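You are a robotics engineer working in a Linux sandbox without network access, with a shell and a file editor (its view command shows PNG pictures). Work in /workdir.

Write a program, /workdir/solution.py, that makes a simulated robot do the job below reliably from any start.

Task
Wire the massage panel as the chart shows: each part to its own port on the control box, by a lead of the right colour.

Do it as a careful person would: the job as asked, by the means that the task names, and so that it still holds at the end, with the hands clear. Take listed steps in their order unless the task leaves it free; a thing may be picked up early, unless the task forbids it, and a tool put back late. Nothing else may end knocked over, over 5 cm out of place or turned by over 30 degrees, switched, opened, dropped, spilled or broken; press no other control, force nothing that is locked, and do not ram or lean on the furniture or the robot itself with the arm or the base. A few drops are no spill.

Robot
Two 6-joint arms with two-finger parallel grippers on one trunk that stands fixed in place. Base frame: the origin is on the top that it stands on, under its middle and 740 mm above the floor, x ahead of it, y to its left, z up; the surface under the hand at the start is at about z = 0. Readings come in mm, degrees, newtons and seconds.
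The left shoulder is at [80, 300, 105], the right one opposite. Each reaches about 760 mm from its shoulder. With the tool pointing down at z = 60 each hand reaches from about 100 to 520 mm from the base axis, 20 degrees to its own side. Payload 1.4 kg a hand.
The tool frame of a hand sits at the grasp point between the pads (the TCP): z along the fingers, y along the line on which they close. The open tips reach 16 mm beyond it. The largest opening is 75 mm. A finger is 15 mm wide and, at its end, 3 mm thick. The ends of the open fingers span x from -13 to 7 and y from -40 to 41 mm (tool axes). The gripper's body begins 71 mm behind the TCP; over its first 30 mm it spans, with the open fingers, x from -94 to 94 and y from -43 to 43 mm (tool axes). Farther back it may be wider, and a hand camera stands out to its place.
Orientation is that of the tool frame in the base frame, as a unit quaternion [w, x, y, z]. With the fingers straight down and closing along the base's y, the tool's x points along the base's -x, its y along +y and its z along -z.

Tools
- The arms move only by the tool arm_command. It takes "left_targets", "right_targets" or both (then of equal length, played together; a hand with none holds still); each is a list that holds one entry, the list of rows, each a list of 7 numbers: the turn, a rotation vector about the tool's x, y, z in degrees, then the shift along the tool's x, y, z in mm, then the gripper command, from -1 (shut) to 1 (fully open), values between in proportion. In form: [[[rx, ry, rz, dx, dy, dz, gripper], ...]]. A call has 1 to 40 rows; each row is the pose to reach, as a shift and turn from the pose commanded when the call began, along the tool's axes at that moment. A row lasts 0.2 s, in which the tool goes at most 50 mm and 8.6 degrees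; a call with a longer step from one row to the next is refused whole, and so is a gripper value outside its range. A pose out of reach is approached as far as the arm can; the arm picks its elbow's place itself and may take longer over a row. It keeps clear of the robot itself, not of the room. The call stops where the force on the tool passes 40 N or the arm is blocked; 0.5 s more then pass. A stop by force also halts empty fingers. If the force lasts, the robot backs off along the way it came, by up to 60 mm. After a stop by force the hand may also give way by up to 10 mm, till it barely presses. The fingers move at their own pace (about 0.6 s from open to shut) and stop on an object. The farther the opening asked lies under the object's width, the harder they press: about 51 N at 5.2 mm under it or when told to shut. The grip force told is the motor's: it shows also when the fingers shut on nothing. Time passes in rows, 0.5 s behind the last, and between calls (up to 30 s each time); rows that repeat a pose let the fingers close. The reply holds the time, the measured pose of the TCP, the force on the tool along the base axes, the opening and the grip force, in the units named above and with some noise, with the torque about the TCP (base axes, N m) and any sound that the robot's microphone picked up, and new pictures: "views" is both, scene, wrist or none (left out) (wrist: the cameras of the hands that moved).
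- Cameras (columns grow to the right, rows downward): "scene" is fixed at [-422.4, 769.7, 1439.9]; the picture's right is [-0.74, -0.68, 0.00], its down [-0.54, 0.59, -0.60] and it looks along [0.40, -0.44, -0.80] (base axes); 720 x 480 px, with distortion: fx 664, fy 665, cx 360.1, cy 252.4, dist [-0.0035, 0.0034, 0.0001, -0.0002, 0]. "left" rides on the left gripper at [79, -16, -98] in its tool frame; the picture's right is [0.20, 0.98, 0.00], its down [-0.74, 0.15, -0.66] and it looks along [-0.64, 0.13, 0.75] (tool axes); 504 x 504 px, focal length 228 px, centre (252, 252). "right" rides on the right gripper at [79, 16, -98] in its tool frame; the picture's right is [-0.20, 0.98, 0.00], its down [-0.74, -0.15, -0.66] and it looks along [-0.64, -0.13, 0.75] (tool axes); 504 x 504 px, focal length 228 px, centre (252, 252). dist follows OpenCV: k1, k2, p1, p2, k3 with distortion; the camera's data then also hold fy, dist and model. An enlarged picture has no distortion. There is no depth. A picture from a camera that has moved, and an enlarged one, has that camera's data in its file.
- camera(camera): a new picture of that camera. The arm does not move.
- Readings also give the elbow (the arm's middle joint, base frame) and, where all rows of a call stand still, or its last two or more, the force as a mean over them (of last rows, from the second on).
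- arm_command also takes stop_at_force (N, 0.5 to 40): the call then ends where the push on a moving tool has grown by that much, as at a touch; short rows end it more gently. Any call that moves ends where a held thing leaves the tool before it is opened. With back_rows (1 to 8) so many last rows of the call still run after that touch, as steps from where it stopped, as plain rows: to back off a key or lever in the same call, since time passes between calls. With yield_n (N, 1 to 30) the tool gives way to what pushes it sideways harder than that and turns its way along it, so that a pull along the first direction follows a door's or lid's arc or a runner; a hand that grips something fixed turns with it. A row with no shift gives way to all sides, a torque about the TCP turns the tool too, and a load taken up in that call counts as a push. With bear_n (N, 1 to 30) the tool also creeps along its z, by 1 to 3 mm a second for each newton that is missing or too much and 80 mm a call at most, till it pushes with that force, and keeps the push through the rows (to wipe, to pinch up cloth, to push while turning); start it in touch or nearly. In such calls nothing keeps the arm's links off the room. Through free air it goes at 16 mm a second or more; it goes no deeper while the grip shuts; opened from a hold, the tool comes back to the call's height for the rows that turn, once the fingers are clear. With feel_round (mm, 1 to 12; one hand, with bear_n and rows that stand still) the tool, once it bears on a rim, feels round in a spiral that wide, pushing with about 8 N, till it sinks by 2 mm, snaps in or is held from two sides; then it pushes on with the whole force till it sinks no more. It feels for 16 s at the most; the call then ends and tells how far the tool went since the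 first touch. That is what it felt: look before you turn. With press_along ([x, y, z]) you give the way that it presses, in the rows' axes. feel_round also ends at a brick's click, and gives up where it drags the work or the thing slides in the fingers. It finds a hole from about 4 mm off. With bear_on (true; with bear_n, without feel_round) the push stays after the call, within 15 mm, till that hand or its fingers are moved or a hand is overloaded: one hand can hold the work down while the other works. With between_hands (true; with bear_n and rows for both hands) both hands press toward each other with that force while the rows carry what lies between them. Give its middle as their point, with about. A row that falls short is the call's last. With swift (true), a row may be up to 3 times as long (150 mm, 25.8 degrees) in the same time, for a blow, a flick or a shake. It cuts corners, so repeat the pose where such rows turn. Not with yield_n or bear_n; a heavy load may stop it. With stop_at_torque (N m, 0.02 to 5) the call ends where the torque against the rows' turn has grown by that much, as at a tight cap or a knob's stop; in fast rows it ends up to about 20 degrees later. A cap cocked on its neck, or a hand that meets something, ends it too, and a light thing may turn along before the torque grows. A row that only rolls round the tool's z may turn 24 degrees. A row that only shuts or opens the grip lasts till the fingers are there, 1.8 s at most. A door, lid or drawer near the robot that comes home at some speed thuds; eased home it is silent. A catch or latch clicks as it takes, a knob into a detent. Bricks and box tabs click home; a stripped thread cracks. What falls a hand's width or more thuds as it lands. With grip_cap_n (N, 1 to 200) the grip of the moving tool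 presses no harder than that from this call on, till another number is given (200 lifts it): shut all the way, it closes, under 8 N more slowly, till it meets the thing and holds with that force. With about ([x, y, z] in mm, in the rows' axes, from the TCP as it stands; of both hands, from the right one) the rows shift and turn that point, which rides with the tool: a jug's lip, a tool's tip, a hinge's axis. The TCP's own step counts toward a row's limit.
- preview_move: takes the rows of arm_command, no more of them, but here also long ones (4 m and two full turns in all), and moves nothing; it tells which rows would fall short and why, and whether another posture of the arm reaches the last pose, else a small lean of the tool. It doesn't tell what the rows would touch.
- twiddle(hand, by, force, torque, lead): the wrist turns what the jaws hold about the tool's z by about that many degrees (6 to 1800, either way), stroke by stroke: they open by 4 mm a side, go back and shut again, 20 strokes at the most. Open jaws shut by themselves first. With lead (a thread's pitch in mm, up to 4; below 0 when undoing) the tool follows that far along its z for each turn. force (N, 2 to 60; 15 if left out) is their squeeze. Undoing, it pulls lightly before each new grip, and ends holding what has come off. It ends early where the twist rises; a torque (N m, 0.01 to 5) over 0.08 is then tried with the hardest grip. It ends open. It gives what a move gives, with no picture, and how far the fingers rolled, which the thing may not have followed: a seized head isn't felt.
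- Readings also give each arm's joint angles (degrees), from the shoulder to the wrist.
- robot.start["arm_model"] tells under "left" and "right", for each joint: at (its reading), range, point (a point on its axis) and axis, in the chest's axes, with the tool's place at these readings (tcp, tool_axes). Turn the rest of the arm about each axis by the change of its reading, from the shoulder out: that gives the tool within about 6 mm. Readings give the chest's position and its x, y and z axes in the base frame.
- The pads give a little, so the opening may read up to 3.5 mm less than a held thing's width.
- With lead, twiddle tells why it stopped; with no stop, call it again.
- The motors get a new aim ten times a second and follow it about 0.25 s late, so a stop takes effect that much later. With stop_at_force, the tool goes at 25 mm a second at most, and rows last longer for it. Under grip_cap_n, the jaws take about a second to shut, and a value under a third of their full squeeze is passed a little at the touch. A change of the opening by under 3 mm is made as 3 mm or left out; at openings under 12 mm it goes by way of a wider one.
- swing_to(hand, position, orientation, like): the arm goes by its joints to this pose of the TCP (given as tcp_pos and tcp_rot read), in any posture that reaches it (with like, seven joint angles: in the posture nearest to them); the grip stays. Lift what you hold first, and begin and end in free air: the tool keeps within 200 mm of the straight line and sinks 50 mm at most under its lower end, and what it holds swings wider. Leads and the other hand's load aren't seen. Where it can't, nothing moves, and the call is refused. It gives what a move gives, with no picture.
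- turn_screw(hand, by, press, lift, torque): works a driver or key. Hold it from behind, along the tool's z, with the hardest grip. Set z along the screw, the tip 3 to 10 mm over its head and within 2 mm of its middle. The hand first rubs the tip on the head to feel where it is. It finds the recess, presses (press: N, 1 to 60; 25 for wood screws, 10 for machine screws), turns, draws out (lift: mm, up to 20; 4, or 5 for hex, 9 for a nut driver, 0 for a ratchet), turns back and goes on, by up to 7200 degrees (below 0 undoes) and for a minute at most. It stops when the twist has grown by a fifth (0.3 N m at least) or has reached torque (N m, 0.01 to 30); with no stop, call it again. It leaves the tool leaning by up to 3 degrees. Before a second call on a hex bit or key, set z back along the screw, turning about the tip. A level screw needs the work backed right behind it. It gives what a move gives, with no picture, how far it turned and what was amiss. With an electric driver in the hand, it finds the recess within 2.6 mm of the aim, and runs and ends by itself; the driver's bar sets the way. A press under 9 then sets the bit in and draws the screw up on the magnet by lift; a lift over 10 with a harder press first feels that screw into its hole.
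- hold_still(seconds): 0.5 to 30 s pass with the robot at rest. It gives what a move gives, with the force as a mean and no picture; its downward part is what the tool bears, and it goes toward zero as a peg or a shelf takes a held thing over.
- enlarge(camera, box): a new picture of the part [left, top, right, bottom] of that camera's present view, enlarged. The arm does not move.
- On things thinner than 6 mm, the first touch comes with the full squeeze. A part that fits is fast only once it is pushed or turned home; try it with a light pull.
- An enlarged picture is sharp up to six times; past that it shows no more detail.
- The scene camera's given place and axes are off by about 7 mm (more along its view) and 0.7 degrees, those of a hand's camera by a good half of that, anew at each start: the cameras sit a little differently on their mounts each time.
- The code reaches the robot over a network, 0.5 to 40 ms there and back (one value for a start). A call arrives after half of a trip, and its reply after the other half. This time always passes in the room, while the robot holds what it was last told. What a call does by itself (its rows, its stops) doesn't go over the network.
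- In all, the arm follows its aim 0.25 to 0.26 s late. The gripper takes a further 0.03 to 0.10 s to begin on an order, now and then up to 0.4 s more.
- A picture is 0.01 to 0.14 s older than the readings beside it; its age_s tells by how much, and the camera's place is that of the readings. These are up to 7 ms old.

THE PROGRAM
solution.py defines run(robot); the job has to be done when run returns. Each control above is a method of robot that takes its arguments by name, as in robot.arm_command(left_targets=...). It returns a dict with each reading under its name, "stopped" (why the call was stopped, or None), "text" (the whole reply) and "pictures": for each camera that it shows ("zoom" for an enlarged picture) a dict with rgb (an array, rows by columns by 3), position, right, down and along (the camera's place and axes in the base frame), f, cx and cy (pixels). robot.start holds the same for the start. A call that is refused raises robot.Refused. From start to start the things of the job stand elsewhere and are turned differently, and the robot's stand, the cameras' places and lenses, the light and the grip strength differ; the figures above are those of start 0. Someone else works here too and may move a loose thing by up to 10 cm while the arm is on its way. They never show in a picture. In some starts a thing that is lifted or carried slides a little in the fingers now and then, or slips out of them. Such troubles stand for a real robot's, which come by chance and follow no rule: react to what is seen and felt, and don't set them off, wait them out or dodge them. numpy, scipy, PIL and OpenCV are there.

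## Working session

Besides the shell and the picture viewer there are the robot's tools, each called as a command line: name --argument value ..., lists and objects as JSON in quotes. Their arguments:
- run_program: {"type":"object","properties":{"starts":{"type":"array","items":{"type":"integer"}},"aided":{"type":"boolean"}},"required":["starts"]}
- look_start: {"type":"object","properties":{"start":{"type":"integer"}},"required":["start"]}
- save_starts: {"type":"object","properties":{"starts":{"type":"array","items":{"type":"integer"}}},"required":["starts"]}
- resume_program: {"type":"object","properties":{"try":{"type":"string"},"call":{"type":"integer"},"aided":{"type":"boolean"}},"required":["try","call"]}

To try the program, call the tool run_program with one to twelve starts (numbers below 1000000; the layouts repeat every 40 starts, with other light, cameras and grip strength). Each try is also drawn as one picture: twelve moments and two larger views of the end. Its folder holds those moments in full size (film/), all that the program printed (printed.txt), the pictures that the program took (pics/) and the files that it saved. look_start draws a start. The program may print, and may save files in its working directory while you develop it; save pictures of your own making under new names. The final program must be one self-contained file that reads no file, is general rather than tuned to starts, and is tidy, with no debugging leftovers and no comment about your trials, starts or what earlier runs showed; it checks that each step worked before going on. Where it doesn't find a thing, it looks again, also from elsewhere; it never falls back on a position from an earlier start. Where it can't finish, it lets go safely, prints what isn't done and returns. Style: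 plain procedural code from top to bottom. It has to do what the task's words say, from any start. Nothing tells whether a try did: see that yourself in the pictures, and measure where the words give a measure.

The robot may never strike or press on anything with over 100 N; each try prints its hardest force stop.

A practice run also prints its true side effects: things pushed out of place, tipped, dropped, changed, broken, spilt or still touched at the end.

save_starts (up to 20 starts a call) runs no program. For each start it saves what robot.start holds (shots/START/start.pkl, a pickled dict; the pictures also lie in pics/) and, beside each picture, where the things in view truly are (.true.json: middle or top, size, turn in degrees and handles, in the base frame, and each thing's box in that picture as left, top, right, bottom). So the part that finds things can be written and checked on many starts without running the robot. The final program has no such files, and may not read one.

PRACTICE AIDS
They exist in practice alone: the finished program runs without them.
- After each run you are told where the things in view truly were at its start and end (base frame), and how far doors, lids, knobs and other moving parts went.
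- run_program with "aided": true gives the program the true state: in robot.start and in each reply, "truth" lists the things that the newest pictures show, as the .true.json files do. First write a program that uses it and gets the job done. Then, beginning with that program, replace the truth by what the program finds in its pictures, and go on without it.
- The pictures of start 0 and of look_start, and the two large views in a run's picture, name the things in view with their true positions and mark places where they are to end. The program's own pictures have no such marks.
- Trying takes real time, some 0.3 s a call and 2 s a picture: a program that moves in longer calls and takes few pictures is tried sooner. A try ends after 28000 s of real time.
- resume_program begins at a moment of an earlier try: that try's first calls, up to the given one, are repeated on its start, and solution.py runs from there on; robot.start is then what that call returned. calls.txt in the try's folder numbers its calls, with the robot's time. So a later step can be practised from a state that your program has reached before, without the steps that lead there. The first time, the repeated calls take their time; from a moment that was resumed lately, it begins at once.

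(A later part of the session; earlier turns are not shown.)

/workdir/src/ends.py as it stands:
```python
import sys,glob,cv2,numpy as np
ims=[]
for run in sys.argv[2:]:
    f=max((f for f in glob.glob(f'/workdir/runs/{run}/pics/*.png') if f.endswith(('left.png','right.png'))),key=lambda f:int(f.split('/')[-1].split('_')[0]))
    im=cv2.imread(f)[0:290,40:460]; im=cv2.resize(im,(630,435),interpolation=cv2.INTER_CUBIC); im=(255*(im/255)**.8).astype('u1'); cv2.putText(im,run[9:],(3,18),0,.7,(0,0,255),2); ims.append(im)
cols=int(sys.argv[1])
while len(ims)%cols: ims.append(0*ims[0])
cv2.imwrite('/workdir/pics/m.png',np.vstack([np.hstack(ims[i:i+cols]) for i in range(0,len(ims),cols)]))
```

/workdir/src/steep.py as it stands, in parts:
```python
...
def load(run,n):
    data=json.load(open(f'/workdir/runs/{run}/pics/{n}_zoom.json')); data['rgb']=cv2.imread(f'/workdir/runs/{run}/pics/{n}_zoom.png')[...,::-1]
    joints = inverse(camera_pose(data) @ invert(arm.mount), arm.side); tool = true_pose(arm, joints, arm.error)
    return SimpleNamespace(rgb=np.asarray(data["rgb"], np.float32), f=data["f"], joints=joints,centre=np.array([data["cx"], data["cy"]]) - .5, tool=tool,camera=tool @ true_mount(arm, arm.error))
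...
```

run_program --starts '[265,268,269,270,271,272,273,274,275,276,302,379]'

```text
start 265: the program ran to its end; ended at 1141 s after 792 calls; force stops 0; side effects: none; picture: runs/071_start265/film.png
truly, at the start (base frame, mm): grey lead middle [391.0, 288.0, 3.0]; grey plug middle [248.0, 288.0, 6.0], turned -90.0 degrees; grey plug middle [535.0, 288.0, 6.0], turned -90.0 degrees; grey lead middle [391.0, -152.0, 3.0]; grey plug middle [248.0, -152.0, 6.0], turned -90.0 degrees; grey plug middle [535.0, -152.0, 6.0], turned -90.0 degrees; grey lead middle [321.0, 374.0, 3.0]; grey plug middle [177.0, 370.0, 6.0], turned -89.0 degrees; grey plug middle [464.0, 377.0, 6.0], turned -89.0 degrees; grey lead middle [419.0, -254.0, 3.0]; grey plug middle [275.0, -254.0, 6.0], turned -90.0 degrees; grey plug middle [563.0, -254.0, 6.0], turned -90.0 degrees; red lead middle [380.0, 325.0, 3.0]; red plug middle [237.0, 315.0, 6.0], turned -86.0 degrees; red plug middle [524.0, 335.0, 6.0], turned -86.0 degrees; blue lead middle [373.0, -194.0, 3.0]
truly, at the end (base frame, mm): grey lead middle [440.0, 173.0, 68.0]; grey plug middle [427.0, 116.0, 47.0], turned -9.0 degrees; grey plug middle [496.0, 213.0, 48.0], turned -6.0 degrees; grey lead middle [392.0, 141.0, 68.0]; grey plug middle [427.0, 52.0, 47.0], turned 1.0 degrees; grey plug middle [336.0, 213.0, 47.0], turned 30.0 degrees; grey lead middle [455.0, 2.0, 66.0]; grey plug middle [427.0, 84.0, 47.0], turned -160.0 degrees; grey plug middle [496.0, -77.0, 47.0], turned -106.0 degrees; grey lead middle [417.0, -42.0, 82.0]; grey plug middle [427.0, 20.0, 47.0], turned -119.0 degrees; grey plug middle [337.0, -77.0, 47.0], turned 137.0 degrees; red lead middle [456.0, 36.0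, 75.0]; red plug middle [391.0, 33.0, 48.0], turned -170.0 degrees; red plug middle [511.0, 68.0, 47.0], turned -122.0 degrees; blue lead middle [373.0, 115.0, 64.0]
All seven parts are wired.

start 268: the program ran to its end; ended at 1232 s after 869 calls; force stops 0; side effects: none; picture: runs/071_start268/film.png
truly, at the start (base frame, mm): grey lead middle [356.0, 253.0, 3.0]; grey plug middle [500.0, 253.0, 6.0], turned -90.0 degrees; grey lead middle [356.0, -187.0, 3.0]; grey plug middle [212.0, -187.0, 6.0], turned -90.0 degrees; grey plug middle [500.0, -187.0, 6.0], turned -90.0 degrees; grey lead middle [390.0, 359.0, 3.0]; grey plug middle [249.0, 386.0, 6.0], turned -101.0 degrees; grey plug middle [531.0, 332.0, 6.0], turned -101.0 degrees; grey lead middle [308.0, -289.0, 3.0]; grey plug middle [166.0, -311.0, 6.0], turned -81.0 degrees; grey plug middle [450.0, -266.0, 6.0], turned -81.0 degrees; red lead middle [356.0, 291.0, 3.0]; red plug middle [212.0, 291.0, 6.0], turned -90.0 degrees; red plug middle [500.0, 291.0, 6.0], turned -90.0 degrees; blue lead middle [361.0, -227.0, 3.0]; blue plug middle [215.0, -232.0, 6.0], turned -88.0 degrees
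truly, at the end (base frame, mm): grey lead middle [408.0, 140.0, 63.0]; grey plug middle [392.0, 81.0, 48.0], turned -10.0 degrees; grey plug middle [461.0, 178.0, 47.0], turned -16.0 degrees; grey lead middle [368.0, 105.0, 78.0]; grey plug middle [392.0, 17.0, 48.0], turned -1.0 degrees; grey plug middle [301.0, 178.0, 48.0], turned 29.0 degrees; grey lead middle [414.0, -35.0, 64.0]; grey plug middle [392.0, 49.0, 47.0], turned -162.0 degrees; grey plug middle [461.0, -112.0, 47.0], turned -68.0 degrees; grey lead middle [370.0, -83.0, 71.0]; grey plug middle [392.0, -15.0, 48.0], turned -150.0 degrees; grey plug middle [301.0, -112.0, 47.0], turned 136.0 degrees; red lead middle [428.0, 15.0, 57.0]; red plug middle [355.0, -3.0, 48.0], turned -169.0 degrees; red plug middle [476.0, 33.0, 47.0], turned 157.0 degrees; blue lead middle [341.0, 80.0, 65.0]
All seven parts are wired.

start 269: the program ran to its end; ended at 1254 s after 854 calls; force stops 0; side effects: none; picture: runs/071_start269/film.png
truly, at the start (base frame, mm): grey lead middle [356.0, 253.0, 3.0]; grey plug middle [500.0, 253.0, 6.0], turned -90.0 degrees; grey lead middle [356.0, -187.0, 3.0]; grey plug middle [212.0, -187.0, 6.0], turned -90.0 degrees; grey plug middle [500.0, -187.0, 6.0], turned -90.0 degrees; grey lead middle [287.0, 357.0, 3.0]; grey plug middle [146.0, 331.0, 6.0], turned -80.0 degrees; grey plug middle [429.0, 382.0, 6.0], turned -80.0 degrees; grey lead middle [308.0, -269.0, 3.0]; grey plug middle [168.0, -242.0, 6.0], turned -107.0 degrees; grey plug middle [451.0, -287.0, 6.0], turned -99.0 degrees; red lead middle [342.0, 291.0, 3.0]; red plug middle [199.0, 292.0, 6.0], turned -91.0 degrees; red plug middle [486.0, 289.0, 6.0], turned -91.0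 degrees; blue lead middle [366.0, -224.0, 3.0]; blue plug middle [221.0, -207.0, 6.0], turned -99.0 degrees
truly, at the end (base frame, mm): grey lead middle [413.0, 140.0, 70.0]; grey plug middle [392.0, 81.0, 47.0], turned -20.0 degrees; grey plug middle [461.0, 178.0, 47.0], turned -17.0 degrees; grey lead middle [444.0, -19.0, 64.0]; grey plug middle [392.0, 49.0, 47.0], turned -90.0 degrees; grey plug middle [461.0, -112.0, 47.0], turned -158.0 degrees; grey lead middle [367.0, -69.0, 64.0]; grey plug middle [392.0, -15.0, 47.0], turned -160.0 degrees; grey plug middle [301.0, -112.0, 47.0], turned -133.0 degrees; grey lead middle [368.0, 107.0, 84.0]; grey plug middle [392.0, 17.0, 47.0], turned 0.0 degrees; grey plug middle [301.0, 178.0, 48.0], turned 30.0 degrees; red lead middle [431.0, 12.0, 59.0]; red plug middle [356.0, -3.0, 47.0], turned -169.0 degrees; red plug middle [476.0, 33.0, 47.0], turned 167.0 degrees; blue lead middle [340.0, 79.0, 65.0]
All seven parts are wired.

start 270: the program ran to its end; ended at 1119 s after 788 calls; force stops 0; side effects: none; picture: runs/071_start270/film.png
truly, at the start (base frame, mm): grey lead middle [391.0, 218.0, 3.0]; grey plug middle [248.0, 217.0, 6.0], turned -90.0 degrees; grey plug middle [535.0, 217.0, 6.0], turned -90.0 degrees; grey lead middle [391.0, -222.0, 3.0]; grey plug middle [248.0, -223.0, 6.0], turned -90.0 degrees; grey lead middle [335.0, 299.0, 3.0]; grey plug middle [200.0, 251.0, 6.0], turned -70.0 degrees; grey plug middle [471.0, 348.0, 6.0], turned -70.0 degrees; grey lead middle [388.0, -340.0, 3.0]; grey plug middle [245.0, -357.0, 6.0], turned -84.0 degrees; grey plug middle [531.0, -324.0, 6.0], turned -84.0 degrees; red lead middle [391.0, 256.0, 3.0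]; red plug middle [248.0, 256.0, 6.0], turned -90.0 degrees; red plug middle [535.0, 256.0, 6.0], turned -90.0 degrees; blue lead middle [391.0, -260.0, 3.0]; blue plug middle [245.0, -261.0, 6.0], turned -90.0 degrees
truly, at the end (base frame, mm): grey lead middle [471.0, 94.0, 89.0]; grey plug middle [427.0, 46.0, 47.0], turned -28.0 degrees; grey plug middle [496.0, 142.0, 47.0], turned -4.0 degrees; grey lead middle [394.0, 70.0, 69.0]; grey plug middle [427.0, -19.0, 47.0], turned 1.0 degrees; grey plug middle [336.0, 142.0, 47.0], turned 30.0 degrees; grey lead middle [474.0, -59.0, 61.0]; grey plug middle [427.0, 13.0, 47.0], turned -159.0 degrees; grey plug middle [496.0, -147.0, 47.0], turned -167.0 degrees; grey lead middle [410.0, -115.0, 75.0]; grey plug middle [427.0, -51.0, 48.0], turned -150.0 degrees; grey plug middle [336.0, -147.0, 47.0], turned 136.0 degrees; red lead middle [461.0, -22.0, 55.0]; red plug middle [390.0, -39.0, 48.0], turned -169.0 degrees; red plug middle [511.0, -2.0, 47.0], turned 157.0 degrees; blue lead middle [375.0, 46.0, 64.0]
All seven parts are wired.

start 271: the program ran to its end; ended at 1121 s after 789 calls; force stops 0; side effects: none; picture: runs/071_start271/film.png
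truly, at the start (base frame, mm): grey lead middle [391.0, 218.0, 3.0]; grey plug middle [248.0, 217.0, 6.0], turned -90.0 degrees; grey plug middle [535.0, 217.0, 6.0], turned -90.0 degrees; grey lead middle [391.0, -222.0, 3.0]; grey lead middle [358.0, 295.0, 3.0]; grey plug middle [215.0, 289.0, 6.0], turned -88.0 degrees; grey plug middle [502.0, 300.0, 6.0], turned -88.0 degrees; grey lead middle [408.0, -341.0, 3.0]; grey plug middle [265.0, -333.0, 6.0], turned -93.0 degrees; grey plug middle [552.0, -349.0, 6.0], turned -93.0 degrees; red lead middle [391.0, 256.0, 3.0]; red plug middle [248.0, 256.0, 6.0], turned -90.0 degrees; red plug middle [535.0, 256.0, 6.0], turned -90.0 degrees; blue lead middle [380.0, -262.0, 3.0]; blue plug middle [234.0, -262.0, 6.0], turned -90.0 degrees; blue plug middle [526.0, -263.0, 6.0], turned -90.0 degrees
truly, at the end (base frame, mm): grey lead middle [497.0, 83.0, 96.0]; grey plug middle [427.0, 45.0, 47.0], turned -42.0 degrees; grey plug middle [496.0, 143.0, 47.0], turned 16.0 degrees; grey lead middle [395.0, 70.0, 72.0]; grey plug middle [427.0, -18.0, 47.0], turned 1.0 degrees; grey plug middle [337.0, 142.0, 48.0], turned 29.0 degrees; grey lead middle [452.0, -68.0, 64.0]; grey plug middle [427.0, 13.0, 47.0], turned -161.0 degrees; grey plug middle [496.0, -147.0, 48.0], turned -87.0 degrees; grey lead middle [407.0, -118.0, 75.0]; grey plug middle [427.0, -51.0, 47.0], turned -150.0 degrees; grey plug middle [337.0, -147.0, 48.0], turned 137.0 degrees; red lead middle [466.0, -19.0, 58.0]; red plug middle [391.0, -38.0, 47.0], turned -169.0 degrees; red plug middle [511.0, -2.0, 47.0], turned 158.0 degrees; blue lead middle [375.0, 45.0, 65.0]
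All seven parts are wired.

start 272: the program ran to its end; ended at 1124 s after 800 calls; force stops 0; side effects: none; picture: runs/071_start272/film.png
truly, at the start (base frame, mm): grey lead middle [356.0, 253.0, 3.0]; grey plug middle [212.0, 253.0, 6.0], turned -90.0 degrees; grey plug middle [500.0, 253.0, 6.0], turned -90.0 degrees; grey lead middle [356.0, -187.0, 3.0]; grey plug middle [212.0, -187.0, 6.0], turned -90.0 degrees; grey plug middle [500.0, -187.0, 6.0], turned -90.0 degrees; grey lead middle [364.0, 364.0, 3.0]; grey plug middle [224.0, 332.0, 6.0], turned -77.0 degrees; grey plug middle [505.0, 395.0, 6.0], turned -77.0 degrees; grey lead middle [324.0, -289.0, 3.0]; grey plug middle [184.0, -254.0, 6.0], turned -104.0 degrees; grey plug middle [463.0, -325.0, 6.0], turned -104.0 degrees; red lead middle [356.0, 291.0, 3.0]; red plug middle [212.0, 291.0, 6.0], turned -90.0 degrees; red plug middle [500.0, 291.0, 6.0], turned -90.0 degrees; blue lead middle [356.0, -225.0, 3.0]
truly, at the end (base frame, mm): grey lead middle [411.0, 137.0, 68.0]; grey plug middle [392.0, 81.0, 48.0], turned -19.0 degrees; grey plug middle [461.0, 178.0, 47.0], turned -15.0 degrees; grey lead middle [355.0, 104.0, 66.0]; grey plug middle [392.0, 17.0, 47.0], turned 1.0 degrees; grey plug middle [301.0, 178.0, 47.0], turned 29.0 degrees; grey lead middle [436.0, -25.0, 61.0]; grey plug middle [392.0, 49.0, 47.0], turned -160.0 degrees; grey plug middle [461.0, -112.0, 47.0], turned -158.0 degrees; grey lead middle [377.0, -81.0, 83.0]; grey plug middle [392.0, -15.0, 47.0], turned -149.0 degrees; grey plug middle [301.0, -112.0, 47.0], turned 136.0 degrees; red lead middle [429.0, 17.0, 57.0]; red plug middle [355.0, -3.0, 48.0], turned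 -169.0 degrees; red plug middle [476.0, 33.0, 47.0], turned 167.0 degrees; blue lead middle [341.0, 80.0, 65.0]
All seven parts are wired.

start 273: the program ran to its end; ended at 1133 s after 823 calls; force stops 0; side effects: none; picture: runs/071_start273/film.png
truly, at the start (base frame, mm): grey lead middle [391.0, 288.0, 3.0]; grey plug middle [248.0, 288.0, 6.0], turned -90.0 degrees; grey plug middle [535.0, 288.0, 6.0], turned -90.0 degrees; grey lead middle [391.0, -152.0, 3.0]; grey plug middle [248.0, -152.0, 6.0], turned -90.0 degrees; grey plug middle [535.0, -152.0, 6.0], turned -90.0 degrees; grey lead middle [397.0, 404.0, 3.0]; grey plug middle [255.0, 383.0, 6.0], turned -82.0 degrees; grey lead middle [401.0, -276.0, 3.0]; grey plug middle [257.0, -280.0, 6.0], turned -88.0 degrees; grey plug middle [545.0, -271.0, 6.0], turned -88.0 degrees; red lead middle [376.0, 321.0, 3.0]; red plug middle [233.0, 318.0, 6.0], turned -89.0 degrees; red plug middle [520.0, 324.0, 6.0], turned -89.0 degrees; blue lead middle [442.0, -209.0, 3.0]; blue plug middle [297.0, -192.0, 6.0], turned -97.0 degrees
truly, at the end (base frame, mm): grey lead middle [444.0, 171.0, 63.0]; grey plug middle [427.0, 116.0, 47.0], turned -9.0 degrees; grey plug middle [496.0, 213.0, 48.0], turned -6.0 degrees; grey lead middle [402.0, 138.0, 74.0]; grey plug middle [427.0, 52.0, 47.0], turned -10.0 degrees; grey plug middle [336.0, 213.0, 47.0], turned 30.0 degrees; grey lead middle [452.0, 2.0, 65.0]; grey plug middle [427.0, 84.0, 47.0], turned -161.0 degrees; grey plug middle [496.0, -77.0, 47.0], turned -106.0 degrees; grey lead middle [415.0, -40.0, 85.0]; grey plug middle [427.0, 19.0, 50.0], turned -73.0 degrees; grey plug middle [336.0, -77.0, 48.0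], turned 137.0 degrees; red lead middle [466.0, 43.0, 57.0]; red plug middle [391.0, 32.0, 48.0], turned -170.0 degrees; red plug middle [511.0, 68.0, 48.0], turned 147.0 degrees; blue lead middle [375.0, 116.0, 63.0]
All seven parts are wired.

start 274: the program ran to its end; ended at 1236 s after 873 calls; force stops 0; side effects: none; picture: runs/071_start274/film.png
truly, at the start (base frame, mm): grey lead middle [356.0, 253.0, 3.0]; grey plug middle [212.0, 253.0, 6.0], turned -90.0 degrees; grey plug middle [500.0, 253.0, 6.0], turned -90.0 degrees; grey lead middle [356.0, -187.0, 3.0]; grey plug middle [212.0, -187.0, 6.0], turned -90.0 degrees; grey plug middle [500.0, -187.0, 6.0], turned -90.0 degrees; grey lead middle [399.0, 359.0, 3.0]; grey plug middle [255.0, 358.0, 6.0], turned -90.0 degrees; grey plug middle [543.0, 360.0, 6.0], turned -90.0 degrees; grey lead middle [303.0, -287.0, 3.0]; grey plug middle [160.0, -296.0, 6.0], turned -87.0 degrees; grey plug middle [447.0, -279.0, 6.0], turned -87.0 degrees; red lead middle [356.0, 291.0, 3.0]; red plug middle [212.0, 291.0, 6.0], turned -90.0 degrees; red plug middle [500.0, 291.0, 6.0], turned -90.0 degrees; blue lead middle [344.0, -230.0, 3.0]
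truly, at the end (base frame, mm): grey lead middle [443.0, 121.0, 93.0]; grey plug middle [392.0, 81.0, 47.0], turned -29.0 degrees; grey plug middle [461.0, 178.0, 47.0], turned -14.0 degrees; grey lead middle [359.0, 105.0, 69.0]; grey plug middle [392.0, 17.0, 48.0], turned 0.0 degrees; grey plug middle [301.0, 178.0, 47.0], turned 29.0 degrees; grey lead middle [414.0, -34.0, 63.0]; grey plug middle [392.0, 49.0, 47.0], turned -161.0 degrees; grey plug middle [461.0, -112.0, 47.0], turned -68.0 degrees; grey lead middle [370.0, -84.0, 71.0]; grey plug middle [392.0, -15.0, 47.0], turned -150.0 degrees; grey plug middle [301.0, -112.0, 47.0], turned 137.0 degrees; red lead middle [427.0, 19.0, 57.0]; red plug middle [356.0, -3.0, 47.0], turned -169.0 degrees; red plug middle [476.0, 33.0, 48.0], turned 167.0 degrees; blue lead middle [342.0, 81.0, 66.0]
All seven parts are wired.

start 275: the program ran to its end; ended at 1141 s after 795 calls; force stops 0; side effects: none; picture: runs/071_start275/film.png
truly, at the start (base frame, mm): grey lead middle [356.0, 253.0, 3.0]; grey plug middle [212.0, 253.0, 6.0], turned -90.0 degrees; grey plug middle [500.0, 253.0, 6.0], turned -90.0 degrees; grey lead middle [356.0, -187.0, 3.0]; grey plug middle [500.0, -187.0, 6.0], turned -90.0 degrees; grey lead middle [409.0, 351.0, 3.0]; grey plug middle [270.0, 386.0, 6.0], turned -104.0 degrees; grey plug middle [549.0, 316.0, 6.0], turned -104.0 degrees; grey lead middle [377.0, -278.0, 3.0]; grey plug middle [236.0, -308.0, 6.0], turned -78.0 degrees; grey plug middle [517.0, -248.0, 6.0], turned -78.0 degrees; red lead middle [343.0, 291.0, 3.0]; red plug middle [199.0, 297.0, 6.0], turned -92.0 degrees; red plug middle [487.0, 285.0, 6.0], turned -92.0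 degrees; blue lead middle [356.0, -225.0, 3.0]; blue plug middle [210.0, -225.0, 6.0], turned -90.0 degrees
truly, at the end (base frame, mm): grey lead middle [404.0, 140.0, 66.0]; grey plug middle [392.0, 81.0, 47.0], turned -11.0 degrees; grey plug middle [461.0, 178.0, 47.0], turned -18.0 degrees; grey lead middle [357.0, 105.0, 67.0]; grey plug middle [392.0, 17.0, 47.0], turned 1.0 degrees; grey plug middle [301.0, 178.0, 47.0], turned 29.0 degrees; grey lead middle [415.0, -37.0, 60.0]; grey plug middle [392.0, 49.0, 47.0], turned -161.0 degrees; grey plug middle [461.0, -112.0, 48.0], turned -69.0 degrees; grey lead middle [379.0, -80.0, 78.0]; grey plug middle [392.0, -15.0, 47.0], turned -140.0 degrees; grey plug middle [301.0, -111.0, 48.0], turned 137.0 degrees; red lead middle [432.0, 20.0, 60.0]; red plug middle [356.0, -3.0, 47.0], turned -169.0 degrees; red plug middle [476.0, 33.0, 48.0], turned 167.0 degrees; blue lead middle [330.0, 80.0, 68.0]
All seven parts are wired.

start 276: the program ran to its end; ended at 1212 s after 826 calls; force stops 0; side effects: none; picture: runs/071_start276/film.png
truly, at the start (base frame, mm): grey lead middle [356.0, 253.0, 3.0]; grey plug middle [212.0, 253.0, 6.0], turned -90.0 degrees; grey plug middle [500.0, 253.0, 6.0], turned -90.0 degrees; grey lead middle [356.0, -187.0, 3.0]; grey plug middle [500.0, -187.0, 6.0], turned -90.0 degrees; grey lead middle [430.0, 367.0, 3.0]; grey plug middle [288.0, 345.0, 6.0], turned -81.0 degrees; grey plug middle [572.0, 390.0, 6.0], turned -81.0 degrees; grey lead middle [299.0, -247.0, 4.0]; grey plug middle [443.0, -260.0, 6.0], turned -98.0 degrees; red lead middle [356.0, 291.0, 3.0]; red plug middle [212.0, 291.0, 6.0], turned -90.0 degrees;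 red plug middle [500.0, 291.0, 6.0], turned -90.0 degrees; blue lead middle [375.0, -257.0, 3.0]; blue plug middle [516.0, -294.0, 6.0], turned -104.0 degrees; yellow lead middle [169.0, 37.0, 3.0]
truly, at the end (base frame, mm): grey lead middle [406.0, 143.0, 67.0]; grey plug middle [392.0, 81.0, 47.0], turned -9.0 degrees; grey plug middle [461.0, 178.0, 47.0], turned -17.0 degrees; grey lead middle [355.0, 104.0, 65.0]; grey plug middle [392.0, 17.0, 47.0], turned 1.0 degrees; grey plug middle [301.0, 178.0, 47.0], turned 29.0 degrees; grey lead middle [413.0, -35.0, 63.0]; grey plug middle [392.0, 49.0, 47.0], turned -160.0 degrees; grey plug middle [461.0, -112.0, 48.0], turned -69.0 degrees; grey lead middle [378.0, -82.0, 81.0]; grey plug middle [392.0, -15.0, 47.0], turned -139.0 degrees; grey plug middle [301.0, -112.0, 48.0], turned 136.0 degrees; red lead middle [425.0, 27.0, 58.0]; red plug middle [355.0, -3.0, 48.0], turned -169.0 degrees; red plug middle [476.0, 33.0, 47.0], turned 167.0 degrees; blue lead middle [344.0, 81.0, 69.0]
All seven parts are wired.

start 302: the program ran to its end; ended at 1210 s after 829 calls; force stops 0; side effects: none; picture: runs/071_start302/film.png
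truly, at the start (base frame, mm): grey lead middle [356.0, 253.0, 3.0]; grey plug middle [212.0, 253.0, 6.0], turned -90.0 degrees; grey plug middle [500.0, 253.0, 6.0], turned -90.0 degrees; grey lead middle [356.0, -187.0, 3.0]; grey plug middle [212.0, -187.0, 6.0], turned -90.0 degrees; grey plug middle [500.0, -187.0, 6.0], turned -90.0 degrees; grey lead middle [397.0, 326.0, 3.0]; grey plug middle [255.0, 346.0, 6.0], turned -98.0 degrees; grey plug middle [539.0, 305.0, 6.0], turned -98.0 degrees; grey lead middle [290.0, -289.0, 3.0]; grey plug middle [432.0, -312.0, 6.0], turned -99.0 degrees; red lead middle [356.0, 291.0, 3.0]; red plug middle [212.0, 291.0, 6.0], turned -90.0 degrees; red plug middle [500.0, 291.0, 6.0], turned -90.0 degrees; blue lead middle [369.0, -270.0, 3.0]; blue plug middle [510.0, -310.0, 6.0], turned -106.0 degrees
truly, at the end (base frame, mm): grey lead middle [413.0, 140.0, 63.0]; grey plug middle [392.0, 81.0, 47.0], turned -20.0 degrees; grey plug middle [461.0, 178.0, 47.0], turned -17.0 degrees; grey lead middle [359.0, 106.0, 65.0]; grey plug middle [392.0, 17.0, 47.0], turned 1.0 degrees; grey plug middle [301.0, 178.0, 47.0], turned 29.0 degrees; grey lead middle [413.0, -34.0, 63.0]; grey plug middle [392.0, 49.0, 47.0], turned -160.0 degrees; grey plug middle [461.0, -112.0, 48.0], turned -68.0 degrees; grey lead middle [378.0, -82.0, 82.0]; grey plug middle [392.0, -15.0, 47.0], turned -140.0 degrees; grey plug middle [301.0, -112.0, 48.0], turned 137.0 degrees; red lead middle [428.0, 17.0, 57.0]; red plug middle [355.0, -3.0, 47.0], turned -169.0 degrees; red plug middle [476.0, 33.0, 47.0], turned 157.0 degrees; blue lead middle [339.0, 83.0, 70.0]
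All seven parts are wired.

start 379: the program ran to its end; ended at 1129 s after 791 calls; force stops 0; side effects: none; picture: runs/071_start379/film.png
truly, at the start (base frame, mm): grey lead middle [356.0, 606.0, 3.0]; grey plug middle [212.0, 606.0, 6.0], turned -90.0 degrees; grey plug middle [500.0, 606.0, 6.0], turned -90.0 degrees; grey lead middle [364.0, 164.0, 3.0]; grey plug middle [221.0, 159.0, 6.0], turned -88.0 degrees; grey plug middle [508.0, 168.0, 6.0], turned -88.0 degrees; grey lead middle [379.0, 676.0, 3.0]; grey plug middle [236.0, 688.0, 6.0], turned -95.0 degrees; grey plug middle [522.0, 663.0, 6.0], turned -95.0 degrees; grey lead middle [434.0, 70.0, 3.0]; grey plug middle [293.0, 41.0, 6.0], turned -79.0 degrees; grey plug middle [575.0, 98.0, 6.0], turned -79.0 degrees; red lead middle [356.0, 645.0, 3.0]; red plug middle [212.0, 644.0, 6.0], turned -90.0 degrees; red plug middle [500.0, 644.0, 6.0], turned -90.0 degrees; blue lead middle [343.0, 97.0, 3.0]
truly, at the end (base frame, mm): grey lead middle [438.0, 331.0, 63.0]; grey plug middle [392.0, 403.0, 48.0], turned -159.0 degrees; grey plug middle [461.0, 242.0, 47.0], turned -167.0 degrees; grey lead middle [445.0, 489.0, 59.0]; grey plug middle [392.0, 435.0, 48.0], turned -168.0 degrees; grey plug middle [461.0, 531.0, 48.0], turned 46.0 degrees; grey lead middle [337.0, 435.0, 83.0]; grey plug middle [392.0, 371.0, 47.0], turned -161.0 degrees; grey plug middle [301.0, 531.0, 47.0], turned 30.0 degrees; grey lead middle [365.0, 274.0, 69.0]; grey plug middle [392.0, 338.0, 47.0], turned -160.0 degrees; grey plug middle [301.0, 242.0, 47.0], turned 136.0 degrees; red lead middle [422.0, 337.0, 86.0]; red plug middle [356.0, 350.0, 47.0], turned -169.0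 degrees; red plug middle [476.0, 386.0, 47.0], turned -3.0 degrees; blue lead middle [309.0, 421.0, 67.0]
All seven parts are wired.
```

```bash
cd /workdir/src; python3 ends.py 4 071_start265 071_start268 071_start269 071_start270 071_start271 071_start272 071_start273 071_start274 071_start275 071_start276 071_start302 071_start379; python3 -c "
from PIL import Image
im=Image.open('/workdir/pics/m.png')
im.resize((int(im.width*.75),int(im.height*.75)),Image.LANCZOS).save('/workdir/pics/m2.png')"; cmp ../solution.py ../dev/final_071.py && echo same; ls ../runs/071_start273/pics/*.png | sed 's/.*\///' | sort -n | tail -45 | tr '\n' ' '; tail -130 ../runs/071_start273/calls.txt | cut -c1-170 | grep -nE "bear|click|sound"
```

```text
same
709_zoom.png 711_zoom.png 714_zoom.png 722_zoom.png 725_zoom.png 728_zoom.png 730_zoom.png 740_zoom.png 742_zoom.png 745_zoom.png 748_zoom.png 751_zoom.png 754_zoom.png 757_zoom.png 767_left.png 769_zoom.png 773_zoom.png 775_zoom.png 781_zoom.png 783_zoom.png 785_zoom.png 787_zoom.png 789_zoom.png 791_zoom.png 801_zoom.png 803_zoom.png 806_zoom.png 811_zoom.png 815_zoom.png 818_zoom.png 821_zoom.png 824_zoom.png 832_zoom.png 834_zoom.png 840_zoom.png 842_zoom.png 845_zoom.png 847_zoom.png 858_zoom.png 860_zoom.png 863_zoom.png 865_zoom.png 869_zoom.png 872_zoom.png 880_left.png 
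```

View /workdir/pics/m2.png

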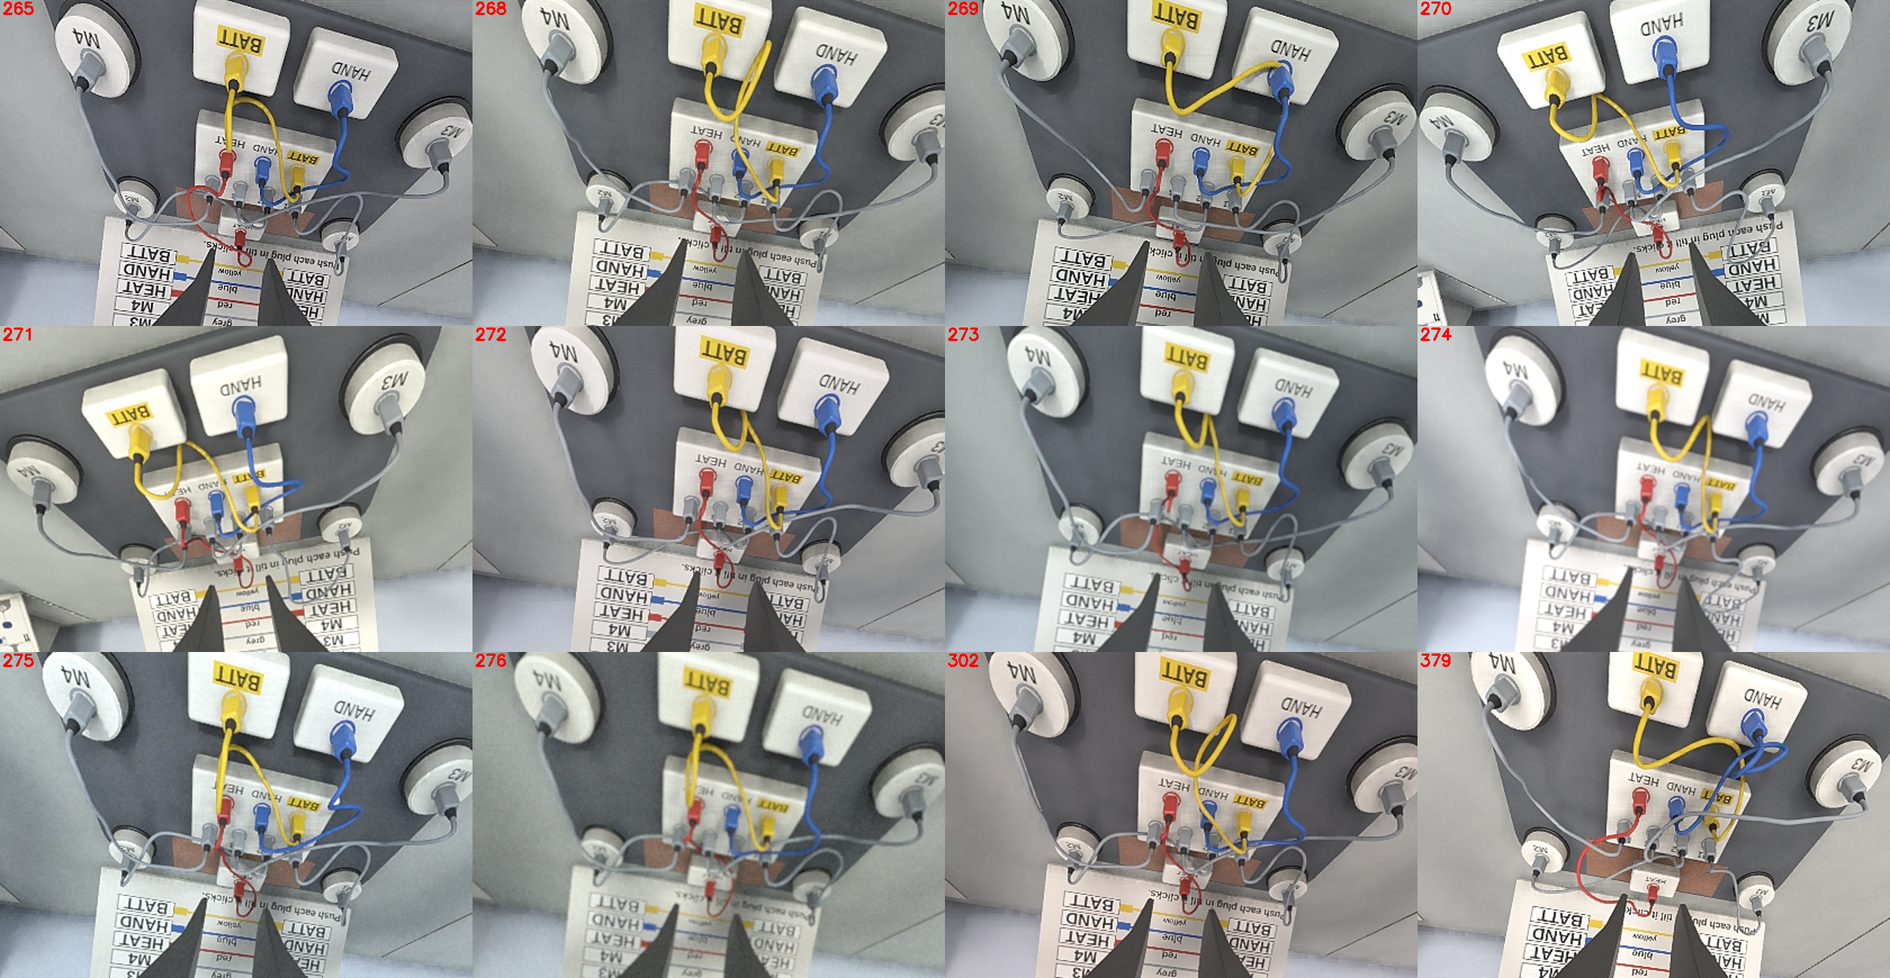

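```bash
cd /workdir/src; python3 sq.py 071_start273 4 470 803 832; python3 map.py 071_start273 803 834; sed -n '750,775p' ../runs/071_start273/calls.txt | cut -c1-200; cat ../runs/071_start273/printed.txt; grep -n "def send_rows" -A26 p1.py; grep -n "^def find_ring" -A32 p2.py
```

```text
8
747 1029.4 enlarge 803
748 1030.7 arm_command 
749 1032.4 arm_command 
750 1032.4 enlarge 806
751 1036.3 arm_command 
752 1040.9 arm_command 
753 1043.2 arm_command 
754 1043.2 enlarge 811
755 1044.5 arm_command 
756 1045.2 arm_command 
757 1048.1 arm_command 
758 1048.1 enlarge 815
759 1049.5 arm_command 
760 1052.2 arm_command 
761 1052.2 enlarge 818
762 1053.3 arm_command 
763 1055.6 arm_command 
764 1055.6 enlarge 821
765 1056.8 arm_command 
766 1059.1 arm_command 
767 1059.1 enlarge 824
768 1061.2 arm_command 
769 1062.4 arm_command 
770 1063.5 arm_command 
771 1064.8 arm_command 
772 1066.7 arm_command 
773 1067.8 arm_command 
774 1070.6 arm_command 
775 1070.6 enlarge 832
776 1074.3 arm_command 
777 1074.3 enlarge 834
778 1076.5 arm_command 
779 1077.2 arm_command 
780 1078.9 arm_command 
781 1079.6 arm_command 
782 1080.9 arm_command 
750 1032.4 s enlarge
751 1036.3 s arm_command
752 1040.9 s arm_command
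753 1043.2 s arm_command
754 1043.2 s enlarge
755 1044.5 s arm_command
756 1045.2 s arm_command
757 1048.1 s arm_command
758 1048.1 s enlarge
759 1049.5 s arm_command
760 1052.2 s arm_command
761 1052.2 s enlarge
762 1053.3 s arm_command
763 1055.6 s arm_command
764 1055.6 s enlarge
765 1056.8 s arm_command
766 1059.1 s arm_command
767 1059.1 s enlarge
768 1061.2 s arm_command
769 1062.4 s arm_command
770 1063.5 s arm_command
771 1064.8 s arm_command
772 1066.7 s arm_command
773 1067.8 s arm_command
774 1070.6 s arm_command
775 1070.6 s enlarge
All seven parts are wired.
274:def send_rows(arm, rows, **options):
275-    rows = [[float(v) for v in row] + [arm.grip] for row in rows]
276-    arm.reply = arm.robot.arm_command(**{arm.name + "_targets": [rows]}, **options)
277-    arm.clicked |= bool(re.search(r"heard:.*snap", arm.reply["text"]))
278-
279-
280-def move(arm, *poses, step=30.0, **options):
281-    """Take the tool through the poses, by at most `step` a row, or as near to each as it gets.
282-
283-    A stop that was not asked for is a setback.
284-    """
285-    start, path = arm.aim, []
286-    for index, T in enumerate(poses):
287-        goal = forward(within_range(joints_for(arm, T)), arm.side)
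288-        change = invert(start) @ goal
289-        spin, shift = to_rotvec(change[:3, :3]), change[:3, 3]
290-        count = int(max(np.linalg.norm(shift) / step, np.linalg.norm(spin) / 8)) + 1
291-        path += [(index, start @ pose(from_rotvec(spin * k / count), shift * k / count))
292-                 for k in range(1, count + 1)]
293-        start = goal
294-    for first in range(0, len(path), 20):
295-        changes = [invert(arm.aim) @ T for _, T in path[first:first + 20]]
296-        send_rows(arm, [[*to_rotvec(D[:3, :3]), *D[:3, 3]] for D in changes], **options)
297-        arm.aim = arm.aim @ changes[-1]
298-        if arm.reply["stopped"]:
299-            forget_aim(arm)
300-            if "stop_at_force" in options:
112:def find_ring(picture, socket):
113-    """Where the picture shows a socket, by the ring around it, which may be partly hidden."""
114-    image = np.log(cv2.GaussianBlur(picture.rgb.min(axis=2), (0, 0), 1.5) + 8)
115-    spokes = np.array([heading(azimuth) for azimuth in range(0, 360, 6)])
116-    centre = socket
117-    for width, grain in ((9, .4), (.6, .1)):
118-        centres = centre + np.pad(np.mgrid[-width:width:grain, -width:width:grain].reshape(2, -1).T,
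119-                                  ((0, 0), (0, 1)))
120-        inner, first, second, outer = (sample(picture, image, centres[:, None] + radius * spokes)
121-                                       for radius in (6.25, 7.1, 8.3, 9.15))
122-        edges = np.minimum(inner - first, outer - second).clip(0)
123-        scores = (edges / (edges + .2)).mean(axis=1)
124-        centre = centres[scores.argmax()]
125-    note('   ring',centre-socket,scores.max())
126-    return centre if scores.max() > .15 else socket
127-
128-
129-def find_motor(picture, motor):
130-    """Where the picture shows a motor, by the rim of its white top on the side away from the camera."""
131-    image = np.log(cv2.GaussianBlur(picture.rgb.min(axis=2), (0, 0), 1.5) + 8)
132-    away = azimuth_of(motor - picture.camera[:3, 3])
133-    spokes = np.array([heading(away + swing) for swing in range(-90, 91, 6)])
134-    centre = motor
135-    for width, grain in ((24, 1), (1.5, .25)):
136-        centres = centre + np.pad(np.mgrid[-width:width:grain, -width:width:grain].reshape(2, -1).T,
137-                                  ((0, 0), (0, 1)))
138-        inner, outer = (sample(picture, image, centres[:, None] + (MOTOR_RADIUS + out) * spokes)
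139-                        for out in (-1.2, 1.2))
140-        scores = np.tanh(2 * (inner - outer)).mean(axis=1)
141-        centre = centres[scores.argmax()]
142-    note('   rim',centre-motor,scores.max())
143-    return centre if scores.max() > .3 else motor
144-
```

View /workdir/pics/m.png

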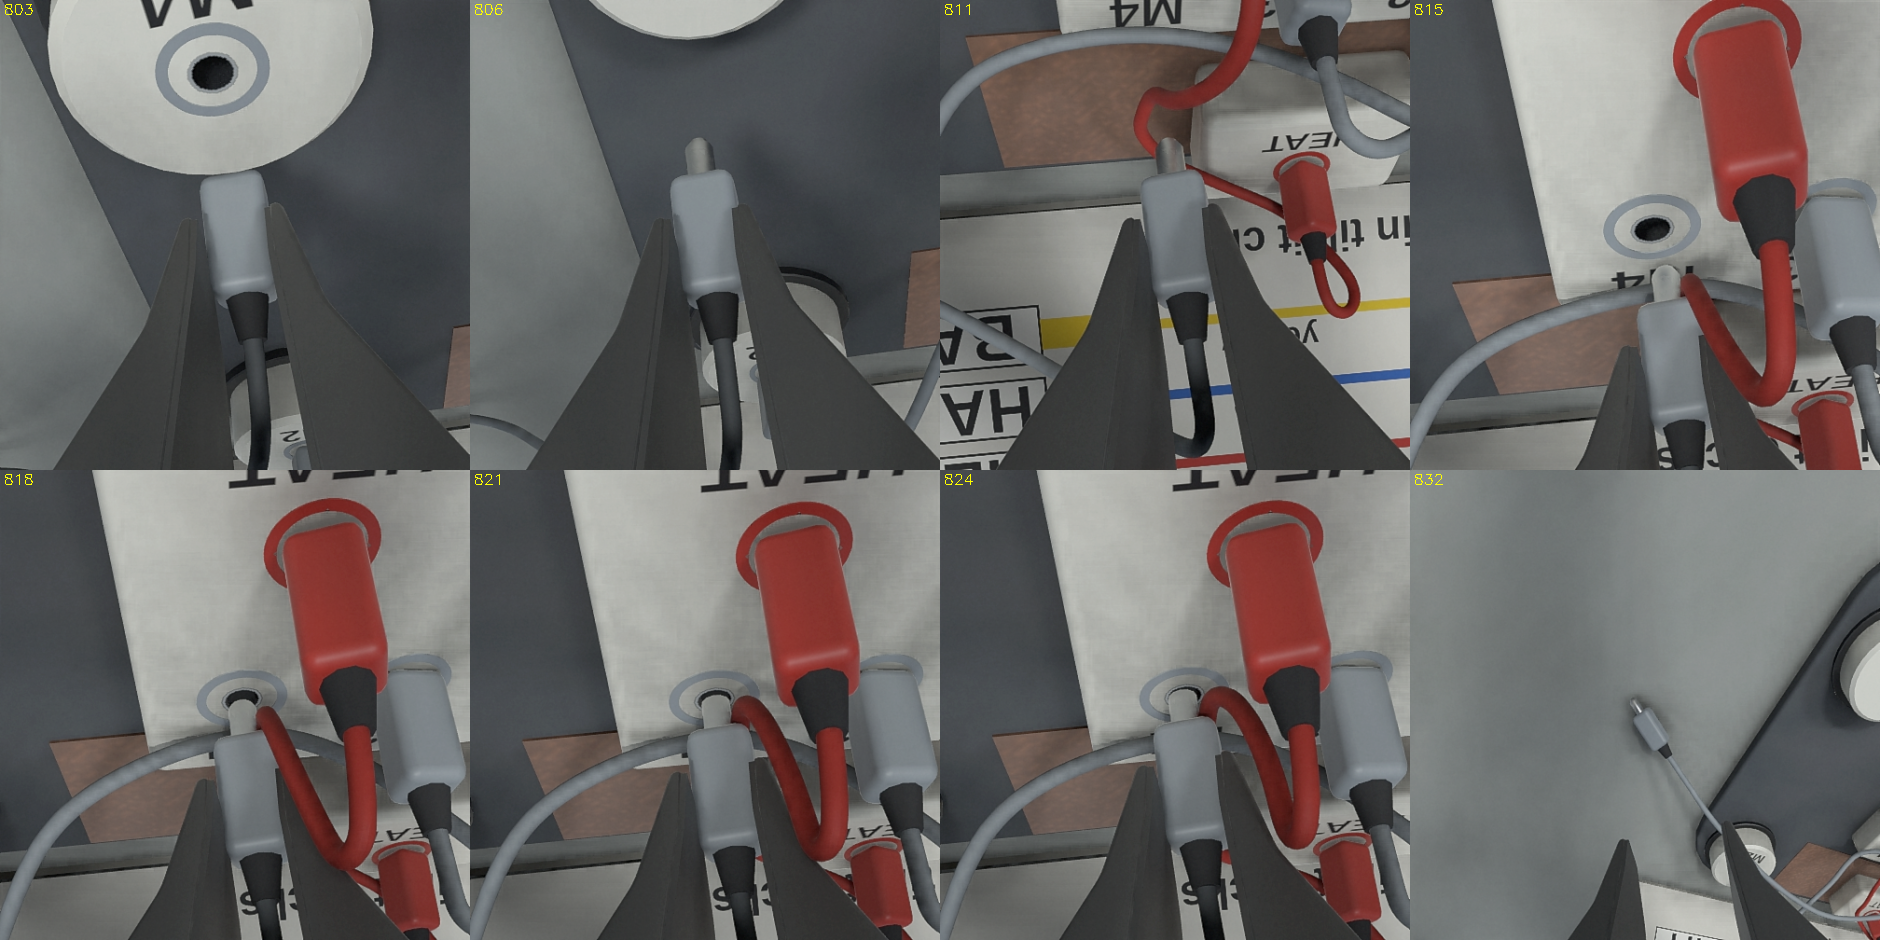

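```bash
cd /workdir/src; printf 'def run(robot):\n    pass\n' > ../solution.py; nproc; cat > under.py <<'E'
import glob,json,sys,pickle
from multiprocessing import Pool
import numpy as np,cv2
def one(run):
    fs=sorted(glob.glob(run+'/pics/*.png'),key=lambda f:int(f.split('/')[-1].split('_')[0])); fs=[f for f in fs if int(f.split('/')[-1].split('_')[0])>0]
    calls=[l.split() for l in open(run+'/calls.txt')]; idx=[i for i,w in enumerate(calls) if w[3] in('camera','enlarge')]
    out=[]
    for k in range(1,min(len(idx),len(fs))-1):
        if idx[k]-idx[k-1]==3 and idx[k+1]-idx[k]>=6 and 'zoom' in fs[k]:
            d=json.load(open(fs[k][:-3]+'json'))
            if d['f']>780: out.append((fs[k],d))
    return out
if __name__=='__main__':
    runs=sorted(r for p in ('054','062','063','066','071') for r in glob.glob(f'/workdir/runs/{p}_*'))
    all_=[x for r in runs for x in one(r)]; print(len(runs),len(all_)); pickle.dump(all_,open('/workdir/dev/hops.pkl','wb')); print(all_[0]); print([f[-30:] for f,d in all_ if '273' in f.split('/')[3]])
E
python3 under.py; sed -n '/^def held_plug/,/^def holding/p' p3.py; grep -n "^def features" -A10 p2.py;  grep -n "^def sample" -A8 p2.py
```

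```text
2
60 1139
('/workdir/runs/054_start224/pics/096_zoom.png', {'position': [303.1, 281.0, 172.5], 'right': [0.9257, 0.3773, -0.0281], 'down': [0.2257, -0.4913, 0.8413], 'along': [0.3036, -0.7851, -0.5398], 'f': 819.5, 'cx': 270.0, 'cy': 327.6, 'age_s': 0.032})
['071_start273/pics/097_zoom.png', '071_start273/pics/114_zoom.png', '071_start273/pics/177_zoom.png', '071_start273/pics/228_zoom.png', '071_start273/pics/241_zoom.png', '071_start273/pics/296_zoom.png', '071_start273/pics/351_zoom.png', '071_start273/pics/414_zoom.png', '071_start273/pics/457_zoom.png', '071_start273/pics/471_zoom.png', '071_start273/pics/528_zoom.png', '071_start273/pics/575_zoom.png', '071_start273/pics/588_zoom.png', '071_start273/pics/643_zoom.png', '071_start273/pics/684_zoom.png', '071_start273/pics/699_zoom.png', '071_start273/pics/757_zoom.png', '071_start273/pics/824_zoom.png', '071_start273/pics/872_zoom.png']
def held_plug(colour, angle, ahead, fit=0.0):
    """A plug in the fingers whose middle is `ahead` of the pads', with its tip in tool axes."""
    tip = PAD + (ahead + nose(colour)) * held_axis(angle) - .5 * held_axis(angle + 90)
    return SimpleNamespace(colour=colour, angle=angle, ahead=ahead, fit=fit, tip=tip)


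def fit_held_plug(arm, picture, colour, angle, at_wall):
    """How the plug sits in the fingers, from the edges that run across it.

    Its angle is likely to be near the given one; at a wall, which hides the pin, it has to be.
    """
    eye = true_mount(arm, arm.error)[:3, 3]
    image = features(picture, .3 * picture.f / np.linalg.norm(PAD - eye)) - arm.table
    ahead, angles = (a.ravel() for a in np.meshgrid(np.arange(-8, 18, .2), np.arange(-10., 112)))
    axes, near = held_axis(angles), held_axis(angles + 90)
    centres = PAD + ahead[:, None] * axes - .5 * near
    away = (((centres - eye) * axes).sum(axis=1) > 0)[:, None]
    onward = np.cross([0, 1, 0], unit(PAD - eye))

    def look(along, toward_eye, across, shift=0.0):
        points = centres + along * axes + toward_eye * near + shift * onward
        return sample(picture, image, apply(picture.tool, points[:, None] + np.outer(across, [0, 1, 0])))

    def step(along, toward_eye, across, shift=0.0):
        return look(along, toward_eye, across, shift + .5) - look(along, toward_eye, across, shift - .5)

    def edge(change):
        size = np.linalg.norm(change * [1, 2.5, 2.5], axis=-1)
        return (size / (size + .25)).mean(axis=1)

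    def brighter(change):
        return (change[..., 0] / (abs(change[..., 0]) + .25)).mean(axis=1)

    radius, facing = PINS[colour][1], np.where(away, 1, -1)
    body = np.concatenate([look(s, 6, [-2, 2]) for s in (-9, -5, 0, 5, 9)], axis=1)
    relief = np.concatenate([look(s, 3, [0]) for s in (-15.5, -17, -18.5)], axis=1)
    tint = np.array(TINTS[colour])
    off_colour = np.linalg.norm(body[..., 1:] - tint, axis=-1) / (.12 + .6 * np.linalg.norm(tint))
    tip = step(nose(colour) - .3, .5 * radius * facing, np.array([-.35, 0, .35]) * radius)
    fit = (.7 * edge(tip) * (not at_wall)
           + .5 * edge(step(10, 4 * facing, [-3.7, 3.7], 2))
           + .5 * edge(np.where(away[..., None], step(10, 4, [-2, 0, 2], 2), step(12, radius, [-1, 0, 1])))
           - .5 * edge(look(10, 4, [-2, 0, 2], 1) - look(7, 4, [-2, 0, 2], 1))
           + brighter(np.where(away[..., None], step(-12, 3.6, [-1, 0, 1]), step(-10, 4, [-1, 0, 1], -2)))
           - .6 * brighter(step(RELIEF_END + .3, np.where(away, 1.75, 2.5), [-.6, 0, .6]))
           + .5 * np.clip(np.median(body[..., 0], axis=1) - relief[..., 0].max(axis=1), -1, .7)
           - .5 * np.minimum(off_colour ** 2, 2).mean(axis=1))
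    surprise = (angles - angle) ** 2
    best = np.argmax(fit - (surprise / 2500 if at_wall else np.minimum(surprise / 900, .15)))
    return held_plug(colour, angles[best], ahead[best], fit[best])


def find_pin_offset(picture, held):
    """How far the held plug's pin stands to the side of the middle between the fingers."""
    image, radius = features(picture, 1), PINS[held.colour][1]
    offsets = np.arange(-1.5, 1.6, .1)
    pin = held.tip - np.outer(np.linspace(2.5, PINS[held.colour][0] - 3, 5), held_axis(held.angle))

    def edge(across):
        inner, outer = (sample(picture, image, apply(picture.tool, pin + np.outer(offsets + y, [0, 1, 0])[:, None]))
                        for y in (across - .35, across + .35))
        size = np.linalg.norm(inner - outer, axis=-1)
        return (size / (size + .15)).mean(axis=1)

    left, right = edge(-radius), edge(radius)
    return offsets[np.argmax(left + right + np.minimum(left, right) - (offsets / 5) ** 2)]


def holding(arm):
56:def features(picture, blur):
57-    """Per pixel, the log of the brightness, of red over blue, and of green over the other two."""
58-    smooth = cv2.GaussianBlur(picture.rgb, (0, 0), blur)
59-    red, green, blue = np.log(smooth + 8).transpose(2, 0, 1)
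60-    return np.dstack([np.log(smooth.max(axis=2) + 8), red - blue, green - (red + blue) / 2])
61-
62-
63-def climb(score, start, spread, rounds=12, tries=250):
64-    """The best parameters near `start`, by sampling ever closer around the best ones."""
65-    noise = np.random.default_rng(0).standard_normal((rounds, tries, len(start)))
66-    middle, shape = np.array(start, float), np.diag(np.array(spread, float))
44:def sample(picture, image, points):
45-    pixels = project(picture, points).astype(np.float32).clip(-9, 9999)
46-    return cv2.remap(image, pixels, None, cv2.INTER_LINEAR, borderMode=cv2.BORDER_REPLICATE)
47-
48-
49-def top_view(picture, corner, size, grain):
50-    """The picture as seen from above on the level of `corner`; rows run along x."""
51-    x, y = np.mgrid[0:size[0]:grain, 0:size[1]:grain]
52-    pixels = project(picture, np.stack([x, y, 0 * x], axis=-1) + corner).astype(np.float32)
```

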